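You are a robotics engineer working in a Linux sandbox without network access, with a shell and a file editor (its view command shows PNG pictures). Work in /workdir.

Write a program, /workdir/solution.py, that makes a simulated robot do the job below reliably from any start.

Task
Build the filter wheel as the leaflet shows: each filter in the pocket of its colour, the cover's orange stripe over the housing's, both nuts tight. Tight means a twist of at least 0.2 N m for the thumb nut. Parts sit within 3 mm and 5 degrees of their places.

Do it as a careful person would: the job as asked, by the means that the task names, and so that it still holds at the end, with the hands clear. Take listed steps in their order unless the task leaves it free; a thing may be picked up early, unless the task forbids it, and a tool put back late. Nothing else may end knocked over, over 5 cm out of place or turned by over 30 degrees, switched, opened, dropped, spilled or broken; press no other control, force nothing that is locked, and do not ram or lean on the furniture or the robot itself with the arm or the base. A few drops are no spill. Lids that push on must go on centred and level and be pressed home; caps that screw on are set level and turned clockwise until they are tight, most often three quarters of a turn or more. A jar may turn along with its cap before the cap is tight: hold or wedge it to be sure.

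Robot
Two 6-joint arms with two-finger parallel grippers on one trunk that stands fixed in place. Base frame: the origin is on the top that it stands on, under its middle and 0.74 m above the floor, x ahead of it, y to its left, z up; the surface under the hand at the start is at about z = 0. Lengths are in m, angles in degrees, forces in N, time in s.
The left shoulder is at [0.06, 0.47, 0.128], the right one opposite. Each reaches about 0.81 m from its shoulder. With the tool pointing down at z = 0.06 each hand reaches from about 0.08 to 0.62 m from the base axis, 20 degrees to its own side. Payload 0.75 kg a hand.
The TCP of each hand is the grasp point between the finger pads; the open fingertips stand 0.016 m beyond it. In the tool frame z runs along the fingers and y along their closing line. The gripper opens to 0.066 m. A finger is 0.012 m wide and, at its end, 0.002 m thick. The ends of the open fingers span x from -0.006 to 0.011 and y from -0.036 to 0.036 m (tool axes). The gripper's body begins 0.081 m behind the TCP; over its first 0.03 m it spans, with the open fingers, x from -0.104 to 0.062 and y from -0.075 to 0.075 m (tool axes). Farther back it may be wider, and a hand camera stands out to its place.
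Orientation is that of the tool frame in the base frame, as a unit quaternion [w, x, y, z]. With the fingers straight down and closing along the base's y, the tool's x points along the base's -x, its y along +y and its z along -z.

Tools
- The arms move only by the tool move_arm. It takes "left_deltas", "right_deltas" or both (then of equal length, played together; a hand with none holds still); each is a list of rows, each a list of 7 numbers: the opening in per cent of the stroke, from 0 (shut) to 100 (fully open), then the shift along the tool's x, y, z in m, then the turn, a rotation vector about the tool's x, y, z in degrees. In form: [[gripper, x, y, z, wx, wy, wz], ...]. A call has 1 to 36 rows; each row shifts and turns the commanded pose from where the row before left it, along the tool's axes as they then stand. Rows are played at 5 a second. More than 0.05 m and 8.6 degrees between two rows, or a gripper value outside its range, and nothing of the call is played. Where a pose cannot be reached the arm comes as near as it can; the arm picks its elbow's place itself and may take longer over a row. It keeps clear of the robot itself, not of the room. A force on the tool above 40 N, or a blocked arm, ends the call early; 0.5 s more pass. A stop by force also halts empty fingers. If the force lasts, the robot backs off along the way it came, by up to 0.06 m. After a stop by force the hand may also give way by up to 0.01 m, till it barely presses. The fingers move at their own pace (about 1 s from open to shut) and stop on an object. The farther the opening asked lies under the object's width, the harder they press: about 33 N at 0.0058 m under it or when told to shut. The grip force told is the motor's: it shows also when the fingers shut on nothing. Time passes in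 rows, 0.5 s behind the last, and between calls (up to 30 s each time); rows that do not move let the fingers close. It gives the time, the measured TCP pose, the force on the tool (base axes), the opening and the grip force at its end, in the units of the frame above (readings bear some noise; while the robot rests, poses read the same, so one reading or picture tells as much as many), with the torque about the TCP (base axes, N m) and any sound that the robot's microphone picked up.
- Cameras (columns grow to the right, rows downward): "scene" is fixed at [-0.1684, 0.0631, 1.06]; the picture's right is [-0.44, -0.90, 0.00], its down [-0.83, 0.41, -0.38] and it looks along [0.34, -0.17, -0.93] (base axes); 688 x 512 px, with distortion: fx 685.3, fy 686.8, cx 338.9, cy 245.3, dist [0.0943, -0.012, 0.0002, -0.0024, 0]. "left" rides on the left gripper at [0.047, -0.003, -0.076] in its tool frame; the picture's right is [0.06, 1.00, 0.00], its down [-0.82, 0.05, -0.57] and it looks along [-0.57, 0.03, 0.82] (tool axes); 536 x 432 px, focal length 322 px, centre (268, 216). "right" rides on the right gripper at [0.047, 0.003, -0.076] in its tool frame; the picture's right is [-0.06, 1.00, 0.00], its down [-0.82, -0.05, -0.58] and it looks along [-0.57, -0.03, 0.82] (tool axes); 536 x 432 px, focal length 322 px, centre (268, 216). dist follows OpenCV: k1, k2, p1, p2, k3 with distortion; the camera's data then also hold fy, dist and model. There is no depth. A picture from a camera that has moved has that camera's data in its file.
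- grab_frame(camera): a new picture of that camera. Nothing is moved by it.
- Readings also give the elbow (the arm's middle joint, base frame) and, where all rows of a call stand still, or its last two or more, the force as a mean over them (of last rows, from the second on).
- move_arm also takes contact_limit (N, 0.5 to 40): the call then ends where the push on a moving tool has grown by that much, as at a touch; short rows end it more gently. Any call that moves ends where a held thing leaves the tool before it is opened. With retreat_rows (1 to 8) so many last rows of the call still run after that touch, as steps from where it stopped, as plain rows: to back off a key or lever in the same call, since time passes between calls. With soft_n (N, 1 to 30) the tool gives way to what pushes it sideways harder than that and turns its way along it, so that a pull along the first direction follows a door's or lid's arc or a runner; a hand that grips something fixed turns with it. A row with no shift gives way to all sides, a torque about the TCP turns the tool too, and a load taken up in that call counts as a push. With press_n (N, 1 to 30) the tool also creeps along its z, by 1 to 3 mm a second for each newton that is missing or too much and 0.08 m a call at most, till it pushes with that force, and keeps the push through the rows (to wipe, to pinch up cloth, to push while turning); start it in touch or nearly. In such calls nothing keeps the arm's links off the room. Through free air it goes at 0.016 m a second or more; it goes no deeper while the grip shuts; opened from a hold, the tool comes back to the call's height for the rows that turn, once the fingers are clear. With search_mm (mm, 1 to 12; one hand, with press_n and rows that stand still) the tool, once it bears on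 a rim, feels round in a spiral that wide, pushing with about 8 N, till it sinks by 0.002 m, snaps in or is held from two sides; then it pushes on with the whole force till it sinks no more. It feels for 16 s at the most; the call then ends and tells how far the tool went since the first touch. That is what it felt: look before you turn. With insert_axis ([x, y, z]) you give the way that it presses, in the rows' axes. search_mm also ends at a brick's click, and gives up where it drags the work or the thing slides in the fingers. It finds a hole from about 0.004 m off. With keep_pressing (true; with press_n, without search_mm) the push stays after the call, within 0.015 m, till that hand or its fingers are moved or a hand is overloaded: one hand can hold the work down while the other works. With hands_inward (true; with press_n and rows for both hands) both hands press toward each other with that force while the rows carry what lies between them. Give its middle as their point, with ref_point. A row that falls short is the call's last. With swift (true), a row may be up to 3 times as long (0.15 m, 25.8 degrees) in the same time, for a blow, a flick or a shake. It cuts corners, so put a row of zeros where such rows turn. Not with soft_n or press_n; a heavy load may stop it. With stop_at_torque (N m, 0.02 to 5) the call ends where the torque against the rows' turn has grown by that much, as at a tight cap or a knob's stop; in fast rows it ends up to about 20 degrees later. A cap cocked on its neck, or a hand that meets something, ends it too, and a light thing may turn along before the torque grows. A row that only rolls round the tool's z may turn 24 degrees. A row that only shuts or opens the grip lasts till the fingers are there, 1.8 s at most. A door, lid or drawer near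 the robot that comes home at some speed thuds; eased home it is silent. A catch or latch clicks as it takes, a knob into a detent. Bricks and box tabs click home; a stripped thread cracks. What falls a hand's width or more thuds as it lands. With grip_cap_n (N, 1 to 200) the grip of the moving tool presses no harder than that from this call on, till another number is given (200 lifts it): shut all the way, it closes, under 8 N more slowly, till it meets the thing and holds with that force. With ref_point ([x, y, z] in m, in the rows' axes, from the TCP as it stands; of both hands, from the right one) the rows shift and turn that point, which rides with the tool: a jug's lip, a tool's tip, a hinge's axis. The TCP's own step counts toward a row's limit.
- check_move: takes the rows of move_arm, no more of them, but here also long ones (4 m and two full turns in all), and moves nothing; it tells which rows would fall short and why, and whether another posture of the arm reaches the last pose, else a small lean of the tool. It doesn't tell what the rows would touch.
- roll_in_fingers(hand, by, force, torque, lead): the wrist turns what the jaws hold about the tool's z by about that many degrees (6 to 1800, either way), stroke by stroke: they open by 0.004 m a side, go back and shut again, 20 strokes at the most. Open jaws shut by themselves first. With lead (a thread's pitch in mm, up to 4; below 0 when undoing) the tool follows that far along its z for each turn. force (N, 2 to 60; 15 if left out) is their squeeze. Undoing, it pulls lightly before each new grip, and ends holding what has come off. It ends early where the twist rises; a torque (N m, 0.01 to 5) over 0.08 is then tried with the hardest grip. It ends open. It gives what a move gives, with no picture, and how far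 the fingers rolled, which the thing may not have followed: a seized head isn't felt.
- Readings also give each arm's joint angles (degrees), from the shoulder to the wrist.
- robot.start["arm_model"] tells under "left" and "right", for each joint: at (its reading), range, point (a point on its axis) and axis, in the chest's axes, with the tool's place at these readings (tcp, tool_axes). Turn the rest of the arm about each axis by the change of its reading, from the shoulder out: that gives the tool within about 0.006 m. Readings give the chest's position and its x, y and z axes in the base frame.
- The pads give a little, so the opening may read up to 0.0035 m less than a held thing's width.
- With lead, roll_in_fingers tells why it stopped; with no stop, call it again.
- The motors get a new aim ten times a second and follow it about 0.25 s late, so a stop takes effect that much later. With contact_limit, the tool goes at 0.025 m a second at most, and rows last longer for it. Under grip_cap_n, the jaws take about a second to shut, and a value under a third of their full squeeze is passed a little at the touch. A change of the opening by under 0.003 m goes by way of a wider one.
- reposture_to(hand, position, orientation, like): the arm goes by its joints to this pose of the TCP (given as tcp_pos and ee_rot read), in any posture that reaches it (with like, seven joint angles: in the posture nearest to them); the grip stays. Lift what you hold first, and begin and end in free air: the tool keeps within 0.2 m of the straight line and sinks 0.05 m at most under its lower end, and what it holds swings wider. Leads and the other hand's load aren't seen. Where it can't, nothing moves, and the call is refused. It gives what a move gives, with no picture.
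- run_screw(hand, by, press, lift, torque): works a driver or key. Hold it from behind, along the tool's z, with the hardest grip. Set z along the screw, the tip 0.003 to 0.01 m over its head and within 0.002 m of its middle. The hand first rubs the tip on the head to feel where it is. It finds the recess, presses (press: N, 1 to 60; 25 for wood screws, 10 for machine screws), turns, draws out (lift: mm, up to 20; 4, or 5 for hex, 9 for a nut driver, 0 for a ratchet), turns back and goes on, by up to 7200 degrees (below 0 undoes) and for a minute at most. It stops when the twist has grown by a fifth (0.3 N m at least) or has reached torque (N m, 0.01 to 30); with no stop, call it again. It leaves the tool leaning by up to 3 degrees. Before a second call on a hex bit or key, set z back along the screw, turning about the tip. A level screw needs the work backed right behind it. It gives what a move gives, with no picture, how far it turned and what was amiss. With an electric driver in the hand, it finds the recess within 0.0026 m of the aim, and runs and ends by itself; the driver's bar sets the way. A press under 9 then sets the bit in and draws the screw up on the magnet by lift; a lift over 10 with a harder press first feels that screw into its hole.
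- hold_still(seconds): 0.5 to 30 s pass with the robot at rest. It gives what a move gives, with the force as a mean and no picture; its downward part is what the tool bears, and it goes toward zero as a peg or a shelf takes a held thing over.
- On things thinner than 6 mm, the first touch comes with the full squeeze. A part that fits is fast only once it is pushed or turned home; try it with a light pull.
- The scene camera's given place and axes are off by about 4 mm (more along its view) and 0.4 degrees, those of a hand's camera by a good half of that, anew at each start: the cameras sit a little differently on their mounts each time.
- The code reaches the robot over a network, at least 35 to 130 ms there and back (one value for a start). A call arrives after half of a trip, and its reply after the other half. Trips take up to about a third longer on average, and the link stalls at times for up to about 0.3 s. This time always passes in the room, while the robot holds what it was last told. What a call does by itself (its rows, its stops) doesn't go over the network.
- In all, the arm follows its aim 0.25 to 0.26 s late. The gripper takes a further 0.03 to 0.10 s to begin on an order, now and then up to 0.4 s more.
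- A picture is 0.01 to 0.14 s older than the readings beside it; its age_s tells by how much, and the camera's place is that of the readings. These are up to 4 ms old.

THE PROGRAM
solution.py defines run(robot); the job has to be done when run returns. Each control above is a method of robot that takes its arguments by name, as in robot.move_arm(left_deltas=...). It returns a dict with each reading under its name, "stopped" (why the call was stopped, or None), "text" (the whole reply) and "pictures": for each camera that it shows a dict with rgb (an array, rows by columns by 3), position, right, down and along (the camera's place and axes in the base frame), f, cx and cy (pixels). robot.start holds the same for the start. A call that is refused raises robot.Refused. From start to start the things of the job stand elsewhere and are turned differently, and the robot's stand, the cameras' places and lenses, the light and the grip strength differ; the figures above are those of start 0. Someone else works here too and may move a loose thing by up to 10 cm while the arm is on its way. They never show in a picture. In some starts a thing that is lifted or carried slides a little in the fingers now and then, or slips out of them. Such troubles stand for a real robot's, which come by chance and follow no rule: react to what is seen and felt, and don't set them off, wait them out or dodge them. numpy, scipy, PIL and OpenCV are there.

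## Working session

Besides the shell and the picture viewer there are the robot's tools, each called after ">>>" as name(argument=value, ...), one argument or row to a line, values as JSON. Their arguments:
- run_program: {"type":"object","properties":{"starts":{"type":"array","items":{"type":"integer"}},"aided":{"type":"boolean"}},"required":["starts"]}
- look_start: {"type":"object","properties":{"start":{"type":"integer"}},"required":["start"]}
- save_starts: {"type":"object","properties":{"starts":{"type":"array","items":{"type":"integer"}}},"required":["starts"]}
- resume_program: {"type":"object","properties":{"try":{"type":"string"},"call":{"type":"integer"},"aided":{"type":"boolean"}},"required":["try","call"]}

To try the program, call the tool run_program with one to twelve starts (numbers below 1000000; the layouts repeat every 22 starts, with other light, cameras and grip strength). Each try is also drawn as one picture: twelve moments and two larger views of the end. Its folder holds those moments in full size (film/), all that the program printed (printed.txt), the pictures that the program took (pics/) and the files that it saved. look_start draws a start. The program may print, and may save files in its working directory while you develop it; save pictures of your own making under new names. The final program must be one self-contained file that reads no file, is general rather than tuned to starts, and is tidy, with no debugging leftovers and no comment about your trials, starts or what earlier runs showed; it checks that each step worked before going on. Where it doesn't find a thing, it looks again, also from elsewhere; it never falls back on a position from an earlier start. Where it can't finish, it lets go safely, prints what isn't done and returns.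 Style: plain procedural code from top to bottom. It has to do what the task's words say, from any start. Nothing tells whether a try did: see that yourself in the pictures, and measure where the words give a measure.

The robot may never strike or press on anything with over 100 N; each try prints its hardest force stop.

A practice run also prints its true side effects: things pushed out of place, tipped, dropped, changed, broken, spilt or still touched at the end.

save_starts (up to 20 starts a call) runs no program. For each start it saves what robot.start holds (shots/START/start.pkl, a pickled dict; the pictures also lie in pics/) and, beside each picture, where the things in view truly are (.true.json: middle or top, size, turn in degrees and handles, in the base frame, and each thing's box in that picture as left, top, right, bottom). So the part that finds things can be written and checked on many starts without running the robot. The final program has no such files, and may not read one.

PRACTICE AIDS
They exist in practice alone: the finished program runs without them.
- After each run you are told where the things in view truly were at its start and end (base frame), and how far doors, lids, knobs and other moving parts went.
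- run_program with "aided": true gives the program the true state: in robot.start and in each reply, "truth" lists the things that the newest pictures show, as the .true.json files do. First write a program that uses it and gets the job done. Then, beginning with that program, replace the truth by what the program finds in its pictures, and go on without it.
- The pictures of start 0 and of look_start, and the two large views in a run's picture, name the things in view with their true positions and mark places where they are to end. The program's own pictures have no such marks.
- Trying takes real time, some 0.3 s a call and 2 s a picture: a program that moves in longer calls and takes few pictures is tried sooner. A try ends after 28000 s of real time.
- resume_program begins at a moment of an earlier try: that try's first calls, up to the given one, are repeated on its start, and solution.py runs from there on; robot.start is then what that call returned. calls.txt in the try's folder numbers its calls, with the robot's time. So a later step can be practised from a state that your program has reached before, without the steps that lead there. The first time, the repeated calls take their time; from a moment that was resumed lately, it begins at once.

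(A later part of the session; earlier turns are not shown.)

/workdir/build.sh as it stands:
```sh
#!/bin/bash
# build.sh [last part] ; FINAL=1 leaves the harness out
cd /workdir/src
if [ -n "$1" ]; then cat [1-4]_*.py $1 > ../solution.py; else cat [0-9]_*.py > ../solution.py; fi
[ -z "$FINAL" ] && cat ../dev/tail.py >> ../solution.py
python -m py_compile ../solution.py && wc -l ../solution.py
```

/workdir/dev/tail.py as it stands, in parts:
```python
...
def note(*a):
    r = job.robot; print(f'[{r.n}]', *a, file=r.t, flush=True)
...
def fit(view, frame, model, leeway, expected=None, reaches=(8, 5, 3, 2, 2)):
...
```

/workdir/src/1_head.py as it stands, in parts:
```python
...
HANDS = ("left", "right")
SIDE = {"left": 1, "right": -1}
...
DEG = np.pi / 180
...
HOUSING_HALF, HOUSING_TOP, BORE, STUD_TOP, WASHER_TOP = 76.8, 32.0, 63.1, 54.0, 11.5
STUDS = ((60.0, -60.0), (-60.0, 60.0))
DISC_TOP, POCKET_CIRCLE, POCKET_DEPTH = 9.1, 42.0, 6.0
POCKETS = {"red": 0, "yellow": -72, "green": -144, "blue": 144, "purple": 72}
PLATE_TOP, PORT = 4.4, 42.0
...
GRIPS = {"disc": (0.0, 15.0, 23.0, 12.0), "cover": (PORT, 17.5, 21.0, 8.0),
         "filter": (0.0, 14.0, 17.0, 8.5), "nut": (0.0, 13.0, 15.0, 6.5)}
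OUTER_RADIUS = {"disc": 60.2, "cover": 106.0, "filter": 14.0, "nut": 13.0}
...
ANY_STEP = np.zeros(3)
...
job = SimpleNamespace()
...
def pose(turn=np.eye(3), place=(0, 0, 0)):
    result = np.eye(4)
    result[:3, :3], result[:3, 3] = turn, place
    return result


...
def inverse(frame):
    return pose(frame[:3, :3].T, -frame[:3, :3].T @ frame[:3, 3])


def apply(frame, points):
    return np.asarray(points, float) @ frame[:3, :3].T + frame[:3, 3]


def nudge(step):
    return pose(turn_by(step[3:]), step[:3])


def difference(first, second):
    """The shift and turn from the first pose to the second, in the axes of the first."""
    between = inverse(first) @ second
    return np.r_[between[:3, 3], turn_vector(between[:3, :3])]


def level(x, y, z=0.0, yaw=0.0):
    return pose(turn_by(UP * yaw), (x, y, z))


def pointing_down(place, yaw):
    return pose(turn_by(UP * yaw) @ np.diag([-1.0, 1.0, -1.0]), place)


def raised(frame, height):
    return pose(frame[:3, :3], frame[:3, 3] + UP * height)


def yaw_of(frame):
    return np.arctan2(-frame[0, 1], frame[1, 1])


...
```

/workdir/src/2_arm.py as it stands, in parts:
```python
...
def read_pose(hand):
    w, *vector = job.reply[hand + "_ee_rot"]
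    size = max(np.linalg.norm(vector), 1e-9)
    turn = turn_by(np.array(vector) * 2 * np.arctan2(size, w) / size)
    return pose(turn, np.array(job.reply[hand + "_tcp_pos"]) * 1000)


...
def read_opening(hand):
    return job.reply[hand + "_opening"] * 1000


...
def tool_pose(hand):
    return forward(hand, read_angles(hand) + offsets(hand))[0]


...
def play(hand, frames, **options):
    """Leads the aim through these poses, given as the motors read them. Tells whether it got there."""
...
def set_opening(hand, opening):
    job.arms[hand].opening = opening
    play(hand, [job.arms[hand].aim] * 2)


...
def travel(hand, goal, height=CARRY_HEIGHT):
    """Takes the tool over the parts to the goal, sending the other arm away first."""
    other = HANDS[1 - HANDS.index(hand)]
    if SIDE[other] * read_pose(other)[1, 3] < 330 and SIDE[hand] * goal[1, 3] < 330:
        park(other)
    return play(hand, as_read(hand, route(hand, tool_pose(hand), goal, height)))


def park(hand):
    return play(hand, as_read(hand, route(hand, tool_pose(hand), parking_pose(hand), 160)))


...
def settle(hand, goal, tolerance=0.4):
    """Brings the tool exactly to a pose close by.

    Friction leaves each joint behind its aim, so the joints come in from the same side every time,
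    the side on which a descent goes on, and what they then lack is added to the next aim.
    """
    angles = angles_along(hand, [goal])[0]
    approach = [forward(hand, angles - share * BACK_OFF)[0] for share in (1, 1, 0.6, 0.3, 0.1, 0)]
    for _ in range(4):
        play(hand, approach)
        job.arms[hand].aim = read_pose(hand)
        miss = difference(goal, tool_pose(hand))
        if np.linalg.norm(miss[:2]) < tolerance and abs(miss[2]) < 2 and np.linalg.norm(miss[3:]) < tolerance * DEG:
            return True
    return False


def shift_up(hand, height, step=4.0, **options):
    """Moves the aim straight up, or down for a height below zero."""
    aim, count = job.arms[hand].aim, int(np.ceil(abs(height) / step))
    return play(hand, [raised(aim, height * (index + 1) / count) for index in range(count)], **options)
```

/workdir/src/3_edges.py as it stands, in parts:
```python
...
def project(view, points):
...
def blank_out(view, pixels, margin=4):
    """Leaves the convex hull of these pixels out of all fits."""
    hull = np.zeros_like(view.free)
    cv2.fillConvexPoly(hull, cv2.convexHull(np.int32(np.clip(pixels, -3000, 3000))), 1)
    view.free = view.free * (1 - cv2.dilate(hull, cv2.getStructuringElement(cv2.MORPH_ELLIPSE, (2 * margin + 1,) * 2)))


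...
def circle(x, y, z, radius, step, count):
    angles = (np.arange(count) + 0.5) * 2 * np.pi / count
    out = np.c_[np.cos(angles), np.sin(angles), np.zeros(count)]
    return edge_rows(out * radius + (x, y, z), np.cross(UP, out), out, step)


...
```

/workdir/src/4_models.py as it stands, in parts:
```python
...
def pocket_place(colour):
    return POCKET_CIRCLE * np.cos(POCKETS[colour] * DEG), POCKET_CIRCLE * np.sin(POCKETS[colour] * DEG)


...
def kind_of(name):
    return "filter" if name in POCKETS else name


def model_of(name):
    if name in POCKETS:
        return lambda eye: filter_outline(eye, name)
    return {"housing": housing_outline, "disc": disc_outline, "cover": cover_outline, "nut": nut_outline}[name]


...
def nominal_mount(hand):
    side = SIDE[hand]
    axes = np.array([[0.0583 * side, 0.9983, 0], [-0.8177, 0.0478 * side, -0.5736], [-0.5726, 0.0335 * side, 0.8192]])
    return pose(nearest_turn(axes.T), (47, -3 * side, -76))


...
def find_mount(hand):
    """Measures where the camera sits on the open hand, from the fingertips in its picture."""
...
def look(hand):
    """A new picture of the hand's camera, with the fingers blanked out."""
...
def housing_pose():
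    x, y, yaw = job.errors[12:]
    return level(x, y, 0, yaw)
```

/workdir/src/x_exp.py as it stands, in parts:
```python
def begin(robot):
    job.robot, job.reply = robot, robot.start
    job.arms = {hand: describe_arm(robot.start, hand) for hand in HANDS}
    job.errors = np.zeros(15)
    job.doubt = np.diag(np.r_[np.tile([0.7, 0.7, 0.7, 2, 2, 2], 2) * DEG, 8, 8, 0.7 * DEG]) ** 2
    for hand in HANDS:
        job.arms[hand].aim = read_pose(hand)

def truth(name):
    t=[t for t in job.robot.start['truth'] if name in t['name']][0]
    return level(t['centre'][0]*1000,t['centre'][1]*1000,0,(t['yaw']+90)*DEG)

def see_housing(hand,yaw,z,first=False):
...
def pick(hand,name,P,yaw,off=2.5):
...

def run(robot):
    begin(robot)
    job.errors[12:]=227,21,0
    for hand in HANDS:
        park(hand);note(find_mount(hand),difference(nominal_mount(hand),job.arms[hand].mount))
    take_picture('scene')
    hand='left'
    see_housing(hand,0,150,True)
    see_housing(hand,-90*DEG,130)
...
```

```bash
cd /workdir; python - <<'E'
s=open('src/x_exp.py').read()
i=s.index("def run(robot):")
s=s[:i].replace("def truth(name):\n    t=[t for t in job.robot.start['truth'] if name in t['name']][0]","def truth(name,k=0):\n    t=[t for t in job.robot.start['truth'] if name in t['name']][k]")+'''
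def hull(name,P):
    k=kind_of(name)
    if k=='cover': return apply(P,np.vstack([circle(PORT,0,z,18,ANY_STEP,40)[:,:3] for z in (0,21)]))
    return apply(P,np.vstack([circle(0,0,z,OUTER_RADIUS[k],ANY_STEP,60)[:,:3] for z in (0,9.1 if k=='disc' else GRIPS[k][2])]))

def upright(name,held,yaw):
    if kind_of(name) in ('filter','nut'):
        now=pointing_down((0,0,0),yaw)@held
        return held@level(0,0,0,-yaw_of(now))
    return held

def place(hand,name,held,seat,gap,target,tp,err=(0,0),past=4):
    model=model_of(name)
    travel(hand,raised(seat,gap+15)@inverse(held),125)
    settle(hand,raised(seat,gap)@inverse(held),1.0)
    v=look(hand);f=fit(v,tool_pose(hand)@held,model,(2,2,2,2));held=inverse(tool_pose(hand))@f.pose;note('held',held[:3,3])
    blank_out(v,project(v,hull(name,f.pose)))
    f=fit(v,tp,target,(1.5,1.5,.4,.6),reaches=(5,3,2,2));seat=f.pose@inverse(tp)@seat
    settle(hand,raised(seat,gap)@level(*err)@inverse(held),.7)
    ok=shift_up(hand,-gap-past,3,contact_limit=18)
    d=difference(seat,tool_pose(hand)@held);note('down',ok,d[:3],d[3:]/DEG,job.reply[hand+'_force'])
    v=look(hand);f=fit(v,tool_pose(hand)@held,model,(2,2,2,2));d=difference(seat,f.pose);note('seen',d[:3],d[3:]/DEG)
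    return seat

def leave(hand,name,seat,target,tp):
    set_opening(hand,2*GRIPS[kind_of(name)][1]+12)
    job.arms[hand].aim=read_pose(hand)
    shift_up(hand,70,10)
    v=look(hand);f=fit(v,seat,model_of(name),(3,5,2,3));g=fit(v,tp,target,(1.5,1.5,.4,.6),reaches=(5,3,2,2));d=difference(g.pose@inverse(tp)@seat,f.pose);note('result',name,d[:3],d[3:]/DEG)

def run(robot):
    begin(robot)
    job.errors[12:]=227,21,0
    for hand in HANDS:
        park(hand);note(find_mount(hand),difference(nominal_mount(hand),job.arms[hand].mount))
    for hand in ('right','left'):
        see_housing(hand,0,150,True)
        see_housing(hand,-90*DEG*SIDE[hand],130)
        see_housing(hand,0,90)
    D=truth('disc')
    held=pick(hand,'disc',D,yaw_of(D))
    H=housing_pose();seat=place(hand,'disc',held,raised(H,WASHER_TOP),32,shell_outline,H);leave(hand,'disc',seat,shell_outline,H)
    for name,hand,err in (('red','right',(0,0)),('purple','left',(1.5,0)),('yellow','right',(0,2.5))):
        yaw=POCKETS[name]*DEG
        held=upright(name,pick(hand,name,truth(name),0 if name!='red' else -90*DEG),yaw)
        Dp=raised(housing_pose(),WASHER_TOP)
        seat=place(hand,name,held,Dp@level(*pocket_place(name),DISC_TOP-POCKET_DEPTH),28,disc_outline,Dp,err);leave(hand,name,seat,disc_outline,Dp)
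    hand='right';C=truth('cover')
    held=pick(hand,'cover',C,yaw_of(C)+90*DEG)
    H=housing_pose();seat=place(hand,'cover',held,raised(H,HOUSING_TOP),30,shell_outline,H);leave(hand,'cover',seat,shell_outline,H)
    hand='left'
    held=upright('nut',pick(hand,'nut',truth('nut',1),0,0),-45*DEG)
    H=housing_pose();seat=place(hand,'nut',held,H@level(*STUDS[1],50),12,shell_outline,H,past=8)
    for k in range(3):
        job.reply=robot.roll_in_fingers(hand=hand,by=720,force=15,torque=.3,lead=1.0);job.arms[hand].aim=read_pose(hand)
        v=look(hand);f=fit(v,tool_pose(hand)@held,nut_outline,(2,3,2,2));d=difference(seat,f.pose);note('nut',job.reply['clock'],tool_pose(hand)[:3,3],d[:3],d[3:]/DEG,read_opening(hand))
        if job.reply['stopped']: break
    leave(hand,'nut',f.pose,shell_outline,H)
    park(hand)
'''
open('src/x_exp.py','w').write(s)
s=open('src/2_arm.py').read()
s=s.replace("""    for _ in range(4):
        play(hand, approach)
        job.arms[hand].aim = read_pose(hand)
""","""    for attempt in range(5):
        play(hand, approach)
        arm = job.arms[hand]
        arm.aim = arm.aim @ nudge(difference(arm.aim, read_pose(hand)) * (0.6 if attempt else 1))
""")
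open('src/2_arm.py','w').write(s)
E
./build.sh x_exp.py
```

```text
810 ../solution.py
```

>>> run_program(
  starts=[0],
  aided=true,
)

```text
start 0: the program ran to its end; ended at 322 s after 172 calls; force stops 0; side effects: none; picture: runs/011_start0/film.png
truly, at the start (base frame, m): filter disc middle [0.29, 0.213, 0.012], turned -83.0 degrees; red filter middle [0.338, -0.104, 0.009], turned 142.0 degrees; yellow filter middle [0.156, -0.155, 0.009], turned 135.0 degrees; green filter middle [0.092, 0.298, 0.009], turned -122.0 degrees; blue filter middle [0.073, -0.139, 0.009], turned 7.0 degrees; purple filter middle [0.087, 0.173, 0.009], turned 139.0 degrees; clear cover middle [0.263, -0.341, 0.011], turned 157.0 degrees; thumb nut middle [0.015, 0.09, 0.008], turned -22.0 degrees; thumb nut middle [0.145, 0.182, 0.008], turned -180.0 degrees; leaflet middle [0.523, -0.057, 0.133], turned -85.0 degrees
truly, at the end (base frame, m): filter disc middle [0.225, 0.02, 0.023], turned -88.0 degrees; red filter middle [0.267, 0.022, 0.023], turned -128.0 degrees; yellow filter middle [0.239, -0.02, 0.025], turned 45.0 degrees; green filter middle [0.092, 0.298, 0.009], turned -122.0 degrees; blue filter middle [0.073, -0.139, 0.009], turned 7.0 degrees; purple filter middle [0.237, 0.061, 0.023], turned -145.0 degrees; clear cover middle [0.225, 0.021, 0.047], turned -90.0 degrees; thumb nut middle [0.015, 0.09, 0.008], turned -22.0 degrees; thumb nut middle [0.119, 0.177, 0.008], turned 105.0 degrees; leaflet middle [0.523, -0.057, 0.133], turned -85.0 degrees
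calls 172 clock 322.2 cpu 8.4
```

```bash
cd /workdir; grep -v "fit pick\|see_housing\|find_mount" $(ls -d runs/* | tail -1)/trace.txt | sed 's/; the commanded pose now.*//; s/ sd \[.*//' | cut -c1-400
```

```text
[2] True [-0.05 -0.56  0.83  0.    0.   -0.  ]
[4] True [ 0.47  0.97 -2.69 -0.   -0.    0.  ]
[6] housing [230.63  17.99   0.19] [230.61  18.     0.  ] [ 0.    0.    0.    0.    0.    0.    0.03  0.02 -0.06 -1.31 -0.91  2.21]
[8] housing [231.82  18.03   0.15] [231.39  18.48   0.  ] [ 0.    0.    0.    0.    0.    0.    0.1   0.05 -0.09 -1.37 -1.06  1.97]
[10] housing [231.54  18.47  -0.28] [231.78  18.27   0.  ] [ 0.    0.    0.    0.    0.    0.    0.09  0.01 -0.06 -1.49 -1.05  1.98]
[13] housing [229.84  18.75   0.14] [229.79  18.76   0.  ] [-0.5   0.23  0.06  1.15 -1.4   0.64  0.31 -0.02 -0.02 -1.47 -1.06  2.25]
[15] housing [229.69  19.08   0.13] [229.4   18.98   0.  ] [-0.47  0.27  0.04  1.22 -1.32  0.63  0.35 -0.01 -0.03 -1.46 -1.06  2.32]
[17] housing [229.22  18.67   0.02] [229.52  18.89   0.  ] [-0.51  0.24  0.08  1.21 -1.36  0.61  0.34 -0.02 -0.02 -1.47 -1.06  2.3 ]
[21]   settle left True calls 2 goal [298.63 211.95  52.75] miss [ 0.61 -0.2   0.09] [-0.25 -0.1  -0.23]
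[26]   settle left True calls 4 goal [298.81 211.43  52.73] miss [ 0.11 -0.07 -0.68] [ 0.17  0.22 -0.24]
[27] at grasp [0.36 0.19 0.06]
[28] opening 29.3 32.7 [0.75 0.81 1.65]
[29] held [ 1.61  0.05 26.5 ]
[31] held [ 1.58  0.03 26.47] [294.32 216.3   84.62]
[34]   settle left True calls 2 goal [232.71  17.82  69.96] miss [-0.21  0.09 -0.71] [0.08 0.14 0.17]
[35]   fit place n=229 share=1.00 at [231.12  17.92  39.51] yaw=-3.0 tilt=0.1 moved [ 0.03  0.03 -4.7 ] [ 0.09  0.01 -3.11]
[35] held [ 1.52  0.07 31.17]
[35]   fit place n=23 share=0.77 at [230.33  17.24   0.6 ] yaw=0.3 tilt=0.2 moved [-0.63 -0.59  0.6 ] [-0.02  0.17 -0.04]
[36]   settle left True calls 1 goal [232.17  17.35  75.25] miss [-0.08  0.03  0.45] [0.09 0.13 0.08]
[37] down True [ 0.25 -0.27 -0.57] [0.12 0.2  0.05] [1.8, -4.3, 12.4]
[38]   fit place n=226 share=0.98 at [230.66  16.99  11.53] yaw=0.3 tilt=0.2 moved [0.05 0.02 0.01] [-0.05 -0.15 -0.03]
[38] seen [ 0.3  -0.25 -0.57] [0.07 0.05 0.02]
[41]   fit leave n=304 share=1.00 at [230.66  17.21  11.53] yaw=0.3 tilt=0.1 moved [ 0.3  -0.03 -0.57] [-0.07 -0.1   0.02]
[41]   fit leave n=88 share=0.86 at [230.36  17.36   0.81] yaw=0.2 tilt=0.1 moved [-0.6  -0.47  0.81] [ 0.01  0.09 -0.11]
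[41] result disc [ 0.88  0.44 -1.38] [-0.08 -0.2   0.13]
[46]   settle right True calls 2 goal [ 344.91 -108.19   46.67] miss [ 0.31 -0.1   0.36] [-0.02 -0.06 -0.13]
[48]   settle right True calls 1 goal [ 345.21 -108.81   48.82] miss [ 0.17 -0.33  0.09] [ 0.02  0.02 -0.11]
[49] at grasp [ 0.09 -1.    0.07]
[50] opening 26.4 33.2 [-0.04 -1.2   0.93]
[51] held [ 2.99 -0.05 23.02]
[53] held [ 3.1  -0.03 23.01] [ 341.59 -111.72   76.01]
[59]   settle right True calls 5 goal [275.76  18.55  65.7 ] miss [-0.44 -0.6   0.23] [ 0.13 -0.01  0.21]
[60]   fit place n=79 share=0.96 at [274.02  17.76  42.88] yaw=0.1 tilt=1.6 moved [0.1  0.04 0.49] [ 0.09 -1.57  0.  ]
[60] held [ 2.98  0.01 22.52]
[60]   fit place n=155 share=0.99 at [232.24  18.24  13.47] yaw=0.2 tilt=0.3 moved [0.78 0.1  1.97] [ 0.08 -0.26 -0.04]
[63]   settle right True calls 3 goal [276.94  18.59  67.31] miss [-0.24  0.25 -0.25] [-0.3  -0.14 -0.05]
[64] down True [ 1.07  0.93 -1.53] [ 0.26 -0.11 -0.03] [1.7, 1.6, 8.3]
[65]   fit place n=80 share=0.98 at [275.4   19.29  15.25] yaw=0.2 tilt=0.7 moved [ 0.1  -0.07  0.02] [-0.21 -0.3   0.  ]
[65] seen [ 1.17  0.86 -1.51] [ 0.05 -0.4  -0.03]
[68]   fit leave n=37 share=0.30 at [272.66  17.98  16.44] yaw=0.2 tilt=3.4 moved [-1.57 -0.43 -0.31] [-0.85  3.59 -0.06]
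[68]   fit leave n=182 share=0.92 at [231.82  18.96  14.19] yaw=4.1 tilt=0.3 moved [0.37 0.82 2.69] [ 0.13 -0.24  3.82]
[68] result red [-2.11 -3.97 -3.15] [-0.88  3.85 -3.88]
[73]   settle left True calls 2 goal [ 96.79 167.43  47.66] miss [ 0.41  0.21 -0.36] [-0.07  0.04 -0.34]
[78]   settle left True calls 4 goal [ 96.18 166.77  48.89] miss [ 0.31 -0.11  0.02] [ 0.2   0.3  -0.15]
[79] at grasp [ 0.74 -1.02  0.  ]
[80] opening 26.599999999999998 33.6 [ 0.35 -0.68  0.5 ]
[81] held [ 2.07  0.06 23.79]
[83] held [ 2.09  0.04 23.84] [ 94.94 171.63  84.82]
[86]   settle left True calls 2 goal [246.06  59.11  66.46] miss [0.38 0.53 0.64] [-0.14 -0.11  0.17]
[87]   fit place n=83 share=0.99 at [244.73  57.42  41.98] yaw=0.1 tilt=0.7 moved [0.05 0.16 0.02] [ 0.59 -0.19 -0.  ]
[87] held [ 1.93  0.04 23.82]
[87]   fit place n=134 share=0.87 at [232.49  16.09  12.44] yaw=4.0 tilt=0.1 moved [-0.08 -1.29  0.94] [-0.14 -0.    3.75]
[89]   settle left True calls 2 goal [244.74  58.87  67.26] miss [-0.2  -0.41  0.09] [-0.22  0.23  0.03]
[90] down True [ 3.19 -0.5   0.26] [-0.35  0.09  0.24] [1.4, -0.1, 14.8]
[91]   fit place n=56 share=0.64 at [245.84  55.04  12.07] yaw=4.3 tilt=9.1 moved [-0.12 -1.51 -3.64] [-8.59 -0.55  0.  ]
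[91] seen [ 3.07 -2.03 -3.37] [-8.94 -0.48  0.25]
[94]   fit leave n=67 share=0.53 at [242.27  51.23  26.07] yaw=4.3 tilt=8.9 moved [-0.75 -5.61 10.62] [-5.69  6.75 -0.1 ]
[94]   fit leave n=153 share=0.91 at [232.99  15.94  12.11] yaw=-0.3 tilt=0.2 moved [ 0.41 -1.44  0.61] [ 0.    0.2  -0.55]
[94] result purple [-1.45 -4.03 10.04] [-5.74  6.52  0.44]
[98]   settle right True calls 1 goal [ 167.73 -153.89   48.11] miss [-0.28  0.1   1.41] [-0.25 -0.04  0.03]
[102]   settle right True calls 3 goal [ 168.11 -153.68   49.4 ] miss [-0.15 -0.22 -0.59] [ 0.19 -0.16 -0.15]
[103] at grasp [0.48 0.4  0.29]
[104] opening 26.5 33.2 [1.54 0.61 1.5 ]
[105] held [ 0.54 -0.07 22.32]
[107] held [ 1.83  0.27 22.01] [ 165.44 -157.35   83.43]
[109]   settle right True calls 1 goal [247.38 -20.21  64.64] miss [-0.05  0.    1.64] [ 0.24 -0.17  0.34]
[110]   fit place n=74 share=0.89 at [247.78 -21.45  41.7 ] yaw=-0.0 tilt=4.6 moved [0.73 0.58 0.72] [ 0.4  -4.68  0.05]
[110] held [ 2.06  1.11 21.21]
[110]   fit place n=123 share=0.82 at [233.9   20.13  14.38] yaw=-0.4 tilt=0.3 moved [0.   1.91 2.88] [ 0.26  0.03 -0.66]
[113]   settle right True calls 3 goal [247.97 -16.5   66.58] miss [ 0.03 -0.37  0.19] [-0.16  0.2   0.29]
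[114] down True [0.33 4.21 5.73] [ 0.76 -0.37 -0.33] [1.7, 2.8, 19.0]
[115]   fit place n=61 share=0.72 at [247.52 -15.51  23.32] yaw=-0.7 tilt=2.9 moved [0.54 0.23 0.27] [-0.01 -2.4   0.04]
[115] seen [0.87 4.43 6.01] [ 0.75 -2.78 -0.31]
[118]   fit leave n=41 share=0.33 at [245.01 -12.11  26.21] yaw=-1.0 tilt=13.7 moved [-1.66  7.83  8.89] [11.63  6.77  0.09]
[118]   fit leave n=134 share=0.77 at [234.19  20.75  14.88] yaw=2.4 tilt=0.2 moved [0.3  2.52 3.38] [0.13 0.17 2.16]
[118] result yellow [-3.21  4.92  5.63] [11.62  6.37 -2.05]
[122]   settle right True calls 2 goal [ 249.87 -382.4    51.3 ] miss [ 0.41  0.09 -0.22] [ 0.14 -0.11  0.18]
[124]   settle right True calls 1 goal [ 250.13 -382.4    50.63] miss [-0.21  0.17  0.56] [0.04 0.13 0.22]
[125] at grasp [ 0.51  0.62 -1.1 ]
[126] opening 35.3 32.5 [ 0.62  0.68 -0.46]
[127] held [ 3.01 41.4  26.85]
[129] held [ 1.05 41.48 27.02] [ 245.25 -383.93   88.14]
[132]   settle right True calls 2 goal [273.33  17.43  86.93] miss [ 0.01 -0.41  1.93] [0.12 0.18 0.22]
[133]   fit place n=65 share=0.79 at [230.67  16.07  61.12] yaw=0.2 tilt=1.4 moved [-0.25 -0.2   1.15] [-0.06  1.48  0.13]
[133] held [ 1.19 41.8  25.88]
[133]   fit place n=48 share=0.75 at [232.02  16.8    4.36] yaw=0.2 tilt=0.4 moved [1.45 0.67 4.36] [ 0.24 -0.31 -0.06]
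[137]   settle right True calls 4 goal [274.1   17.89  91.48] miss [ 0.34 -0.61 -0.47] [ 0.33 -0.04  0.12]
[138] down True [0.53 1.16 3.19] [ 0.53 -0.38 -0.69] [2.8, 6.4, 13.6]
[139]   fit place n=64 share=0.77 at [232.72  16.42  38.28] yaw=0.2 tilt=3.1 moved [ 0.37 -1.4  -1.26] [-2.88 -1.61  0.79]
[139] seen [ 0.89 -0.24  1.92] [-2.37 -1.97  0.09]
[142]   fit leave n=92 share=0.64 at [232.57  17.28  38.63] yaw=-0.2 tilt=4.7 moved [0.74 0.62 2.27] [ 0.29 -4.41 -0.43]
[142]   fit leave n=93 share=0.73 at [231.77  16.73   4.48] yaw=0.2 tilt=0.3 moved [1.21 0.6  4.48] [ 0.12 -0.22 -0.09]
[142] result cover [-0.36  0.08 -2.21] [ 0.17 -4.19 -0.33]
[147]   settle left True calls 2 goal [152.42 175.13  45.36] miss [ 0.78 -0.43 -0.43] [-0.19  0.23  0.36]
[151]   settle left True calls 3 goal [152.12 174.92  46.71] miss [0.19 0.17 0.73] [-0.19 -0.13 -0.02]
[152] at grasp [ 1.12 -0.61  0.09]
[153] opening 24.5 32.4 [ 2.14 -0.03  1.43]
[154] held [-1.56  0.02 20.54]
[156] held [-1.8   0.06 21.09] [148.19 180.71  81.93]
[159]   settle left True calls 2 goal [169.25  76.65  83.08] miss [ 0.43 -0.58 -0.19] [-0.06 -0.03  0.14]
[160]   fit place n=74 share=0.97 at [169.7   75.67  62.62] yaw=0.1 tilt=0.5 moved [-0.35  0.17  0.44] [0.01 0.58 0.  ]
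[160] held [-1.43 -0.07 20.64]
[160]   fit place n=32 share=0.31 at [230.52  16.31   1.63] yaw=-0.2 tilt=0.1 moved [-0.49  0.43  1.63] [ 0.07 -0.08 -0.41]
[164]   settle left True calls 4 goal [169.24  77.26  84.25] miss [ 0.1  -0.04 -0.16] [-0.05 -0.06  0.23]
[165]    > move_arm stopped in row 7 (left hand): the force on the tool changed by as much as was asked
[165] down False [-0.22 -1.89  1.43] [-0.57 -0.09 -0.04] [0.1, -0.2, 0.5]
[166]   fit place n=72 share=0.94 at [170.44  74.56  53.31] yaw=-0.2 tilt=1.2 moved [0.06 0.05 0.26] [-0.09 -0.9   0.  ]
[166] seen [-0.16 -1.84  1.69] [-0.66 -0.99 -0.03]
[167]    > roll_in_fingers the grip shut on nothing | clock: 314.4 / fingers rolled: 180.0 / strokes: 2 / stopped: the grip shut on nothing
[168]   fit run n=0 share=0.00 at [170.85  73.26  52.71] yaw=-0.2 tilt=1.0 moved [0. 0. 0.] [0. 0. 0.]
[168] nut 314.4 [169.09  74.57  73.76] [ 0.25 -3.15  1.09] [-0.78 -0.64 -0.07] 0.1
[171]   fit leave n=8 share=0.07 at [170.51  71.24  53.31] yaw=-0.2 tilt=0.7 moved [-0.32 -2.02  0.57] [0.36 0.06 0.  ]
[171]   fit leave n=119 share=0.78 at [231.1   13.95   5.22] yaw=0.4 tilt=1.1 moved [ 0.08 -1.93  5.22] [0.13 1.06 0.14]
[171] result nut [-1.23  0.24 -5.87] [ 0.24 -1.   -0.15]
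```

```bash
cd /workdir; python dev/replay.py 011 60 68 91 94 110 118
```

```text
replay ends at 118 move_arm
```

View /workdir/view/a.png

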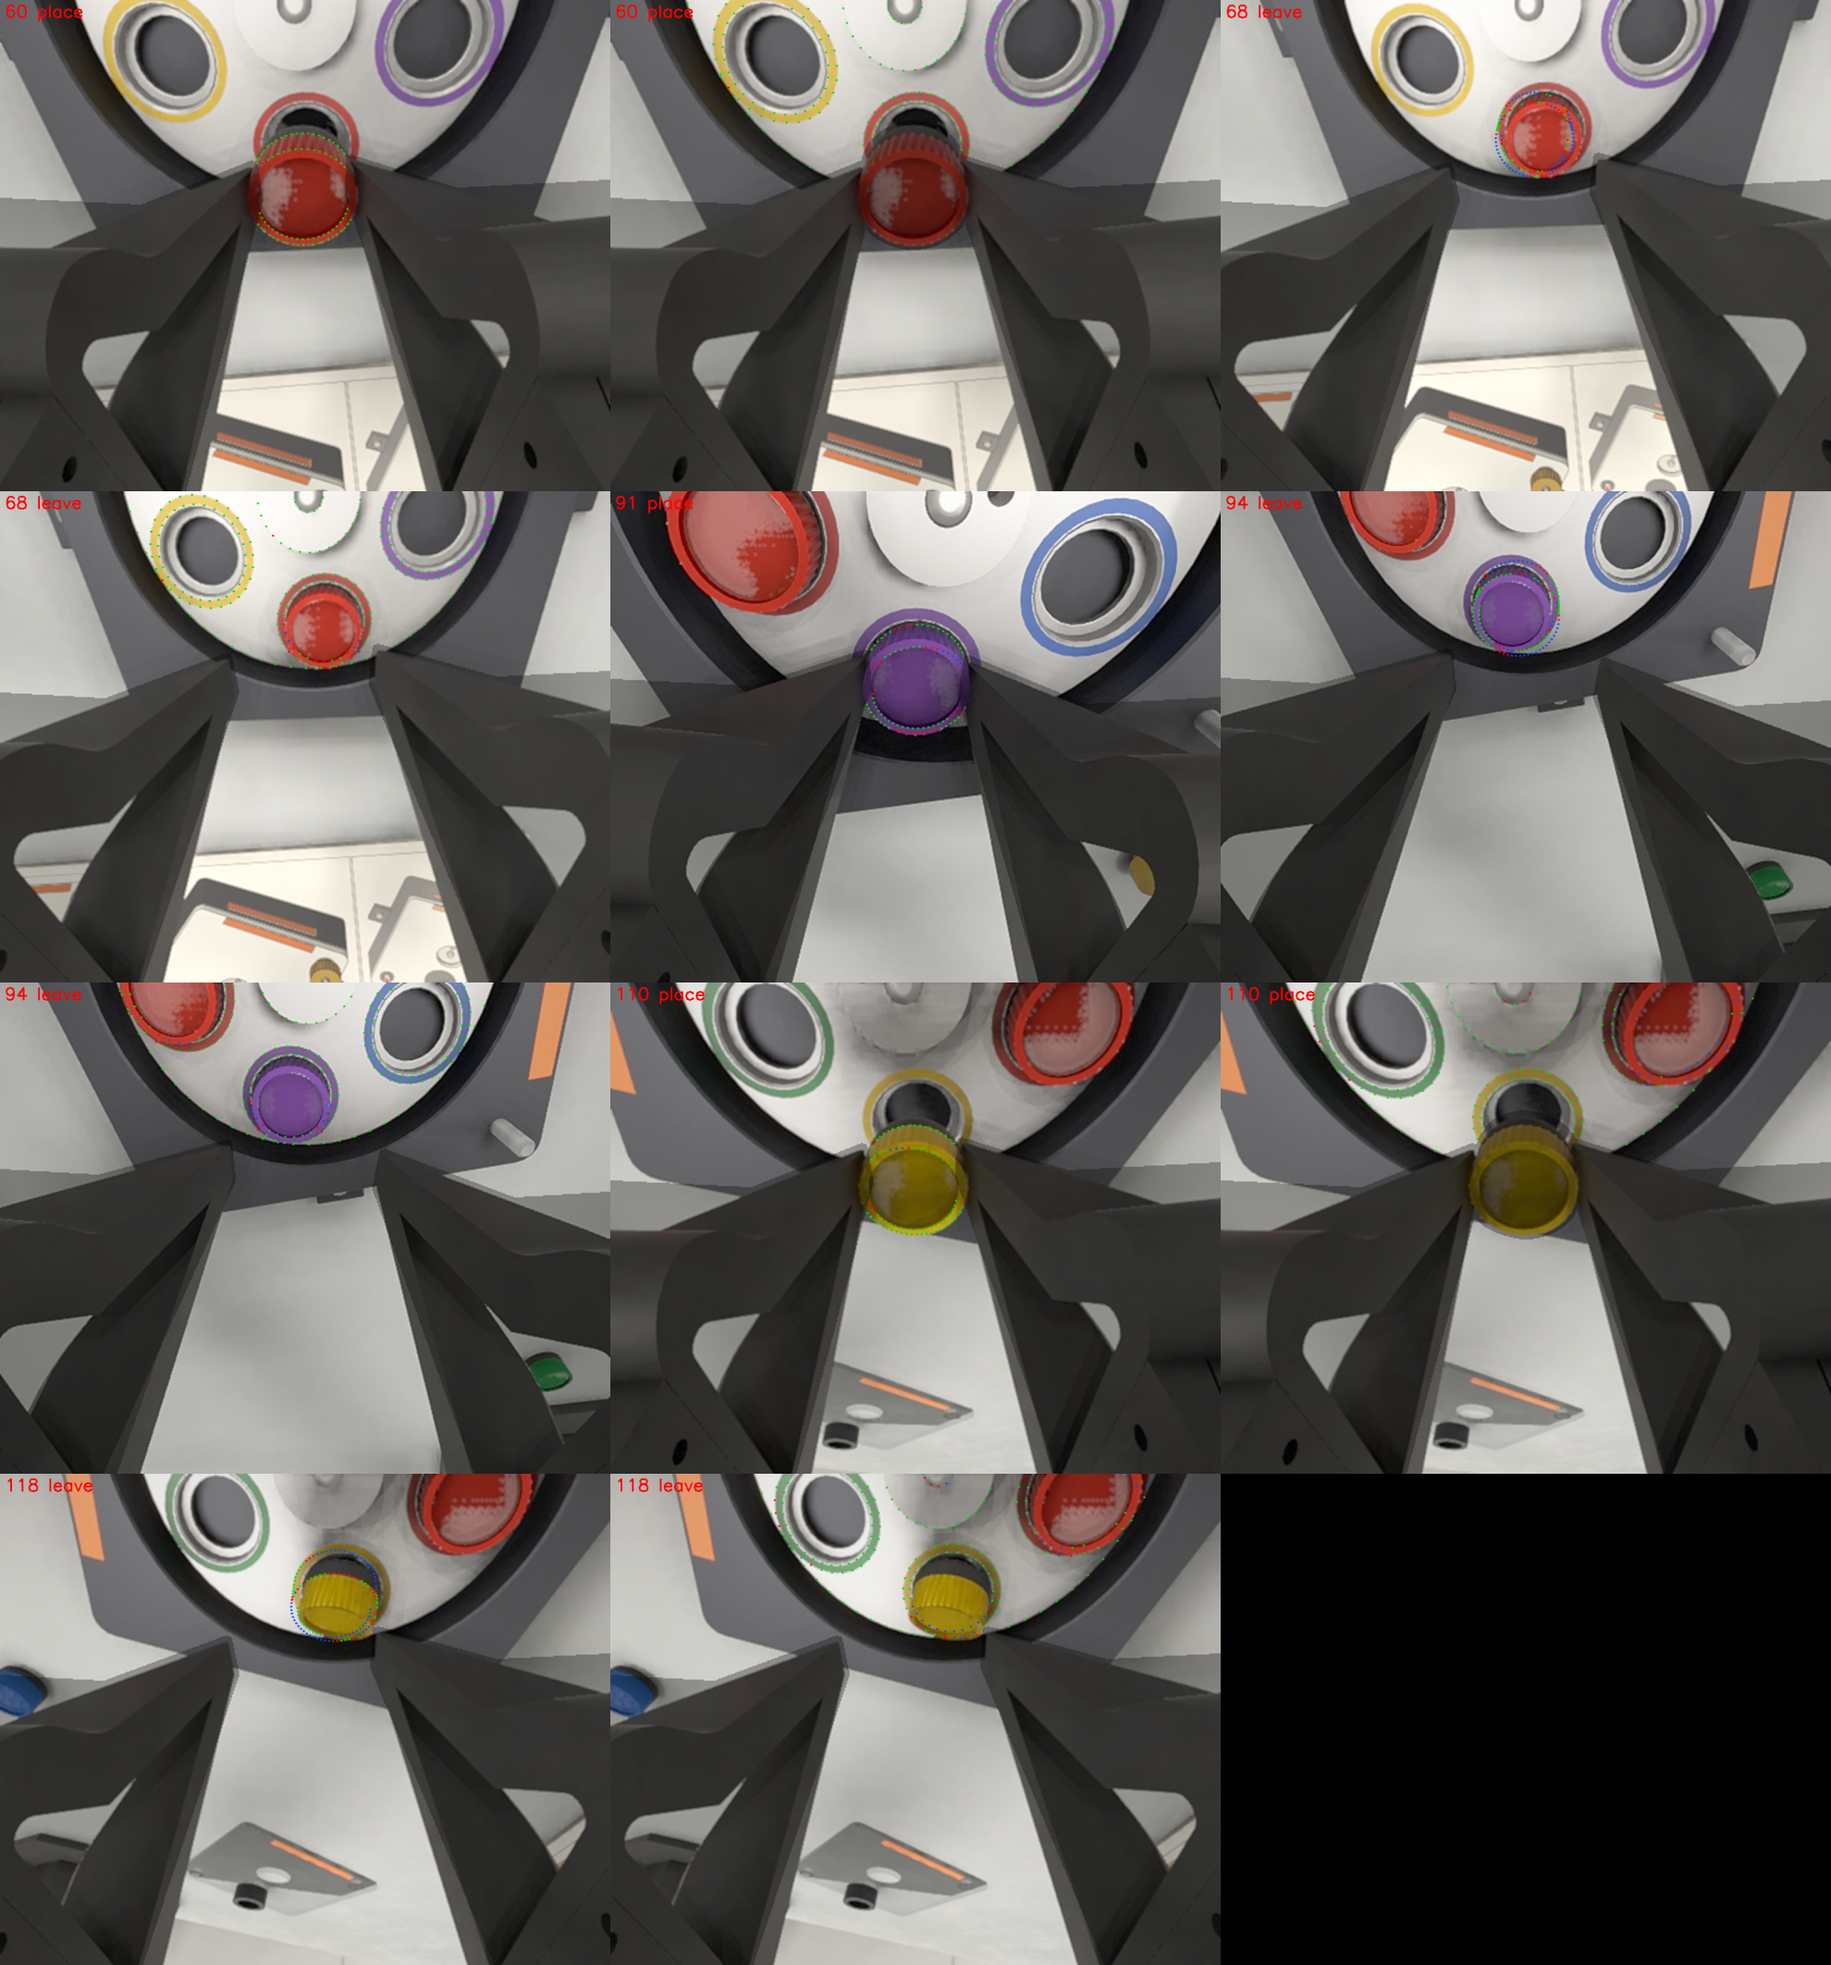

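```bash
cd /workdir; python dev/replay.py 011 123 129 133 142 160 166 
```

```text
replay ends at 166 roll_in_fingers
```

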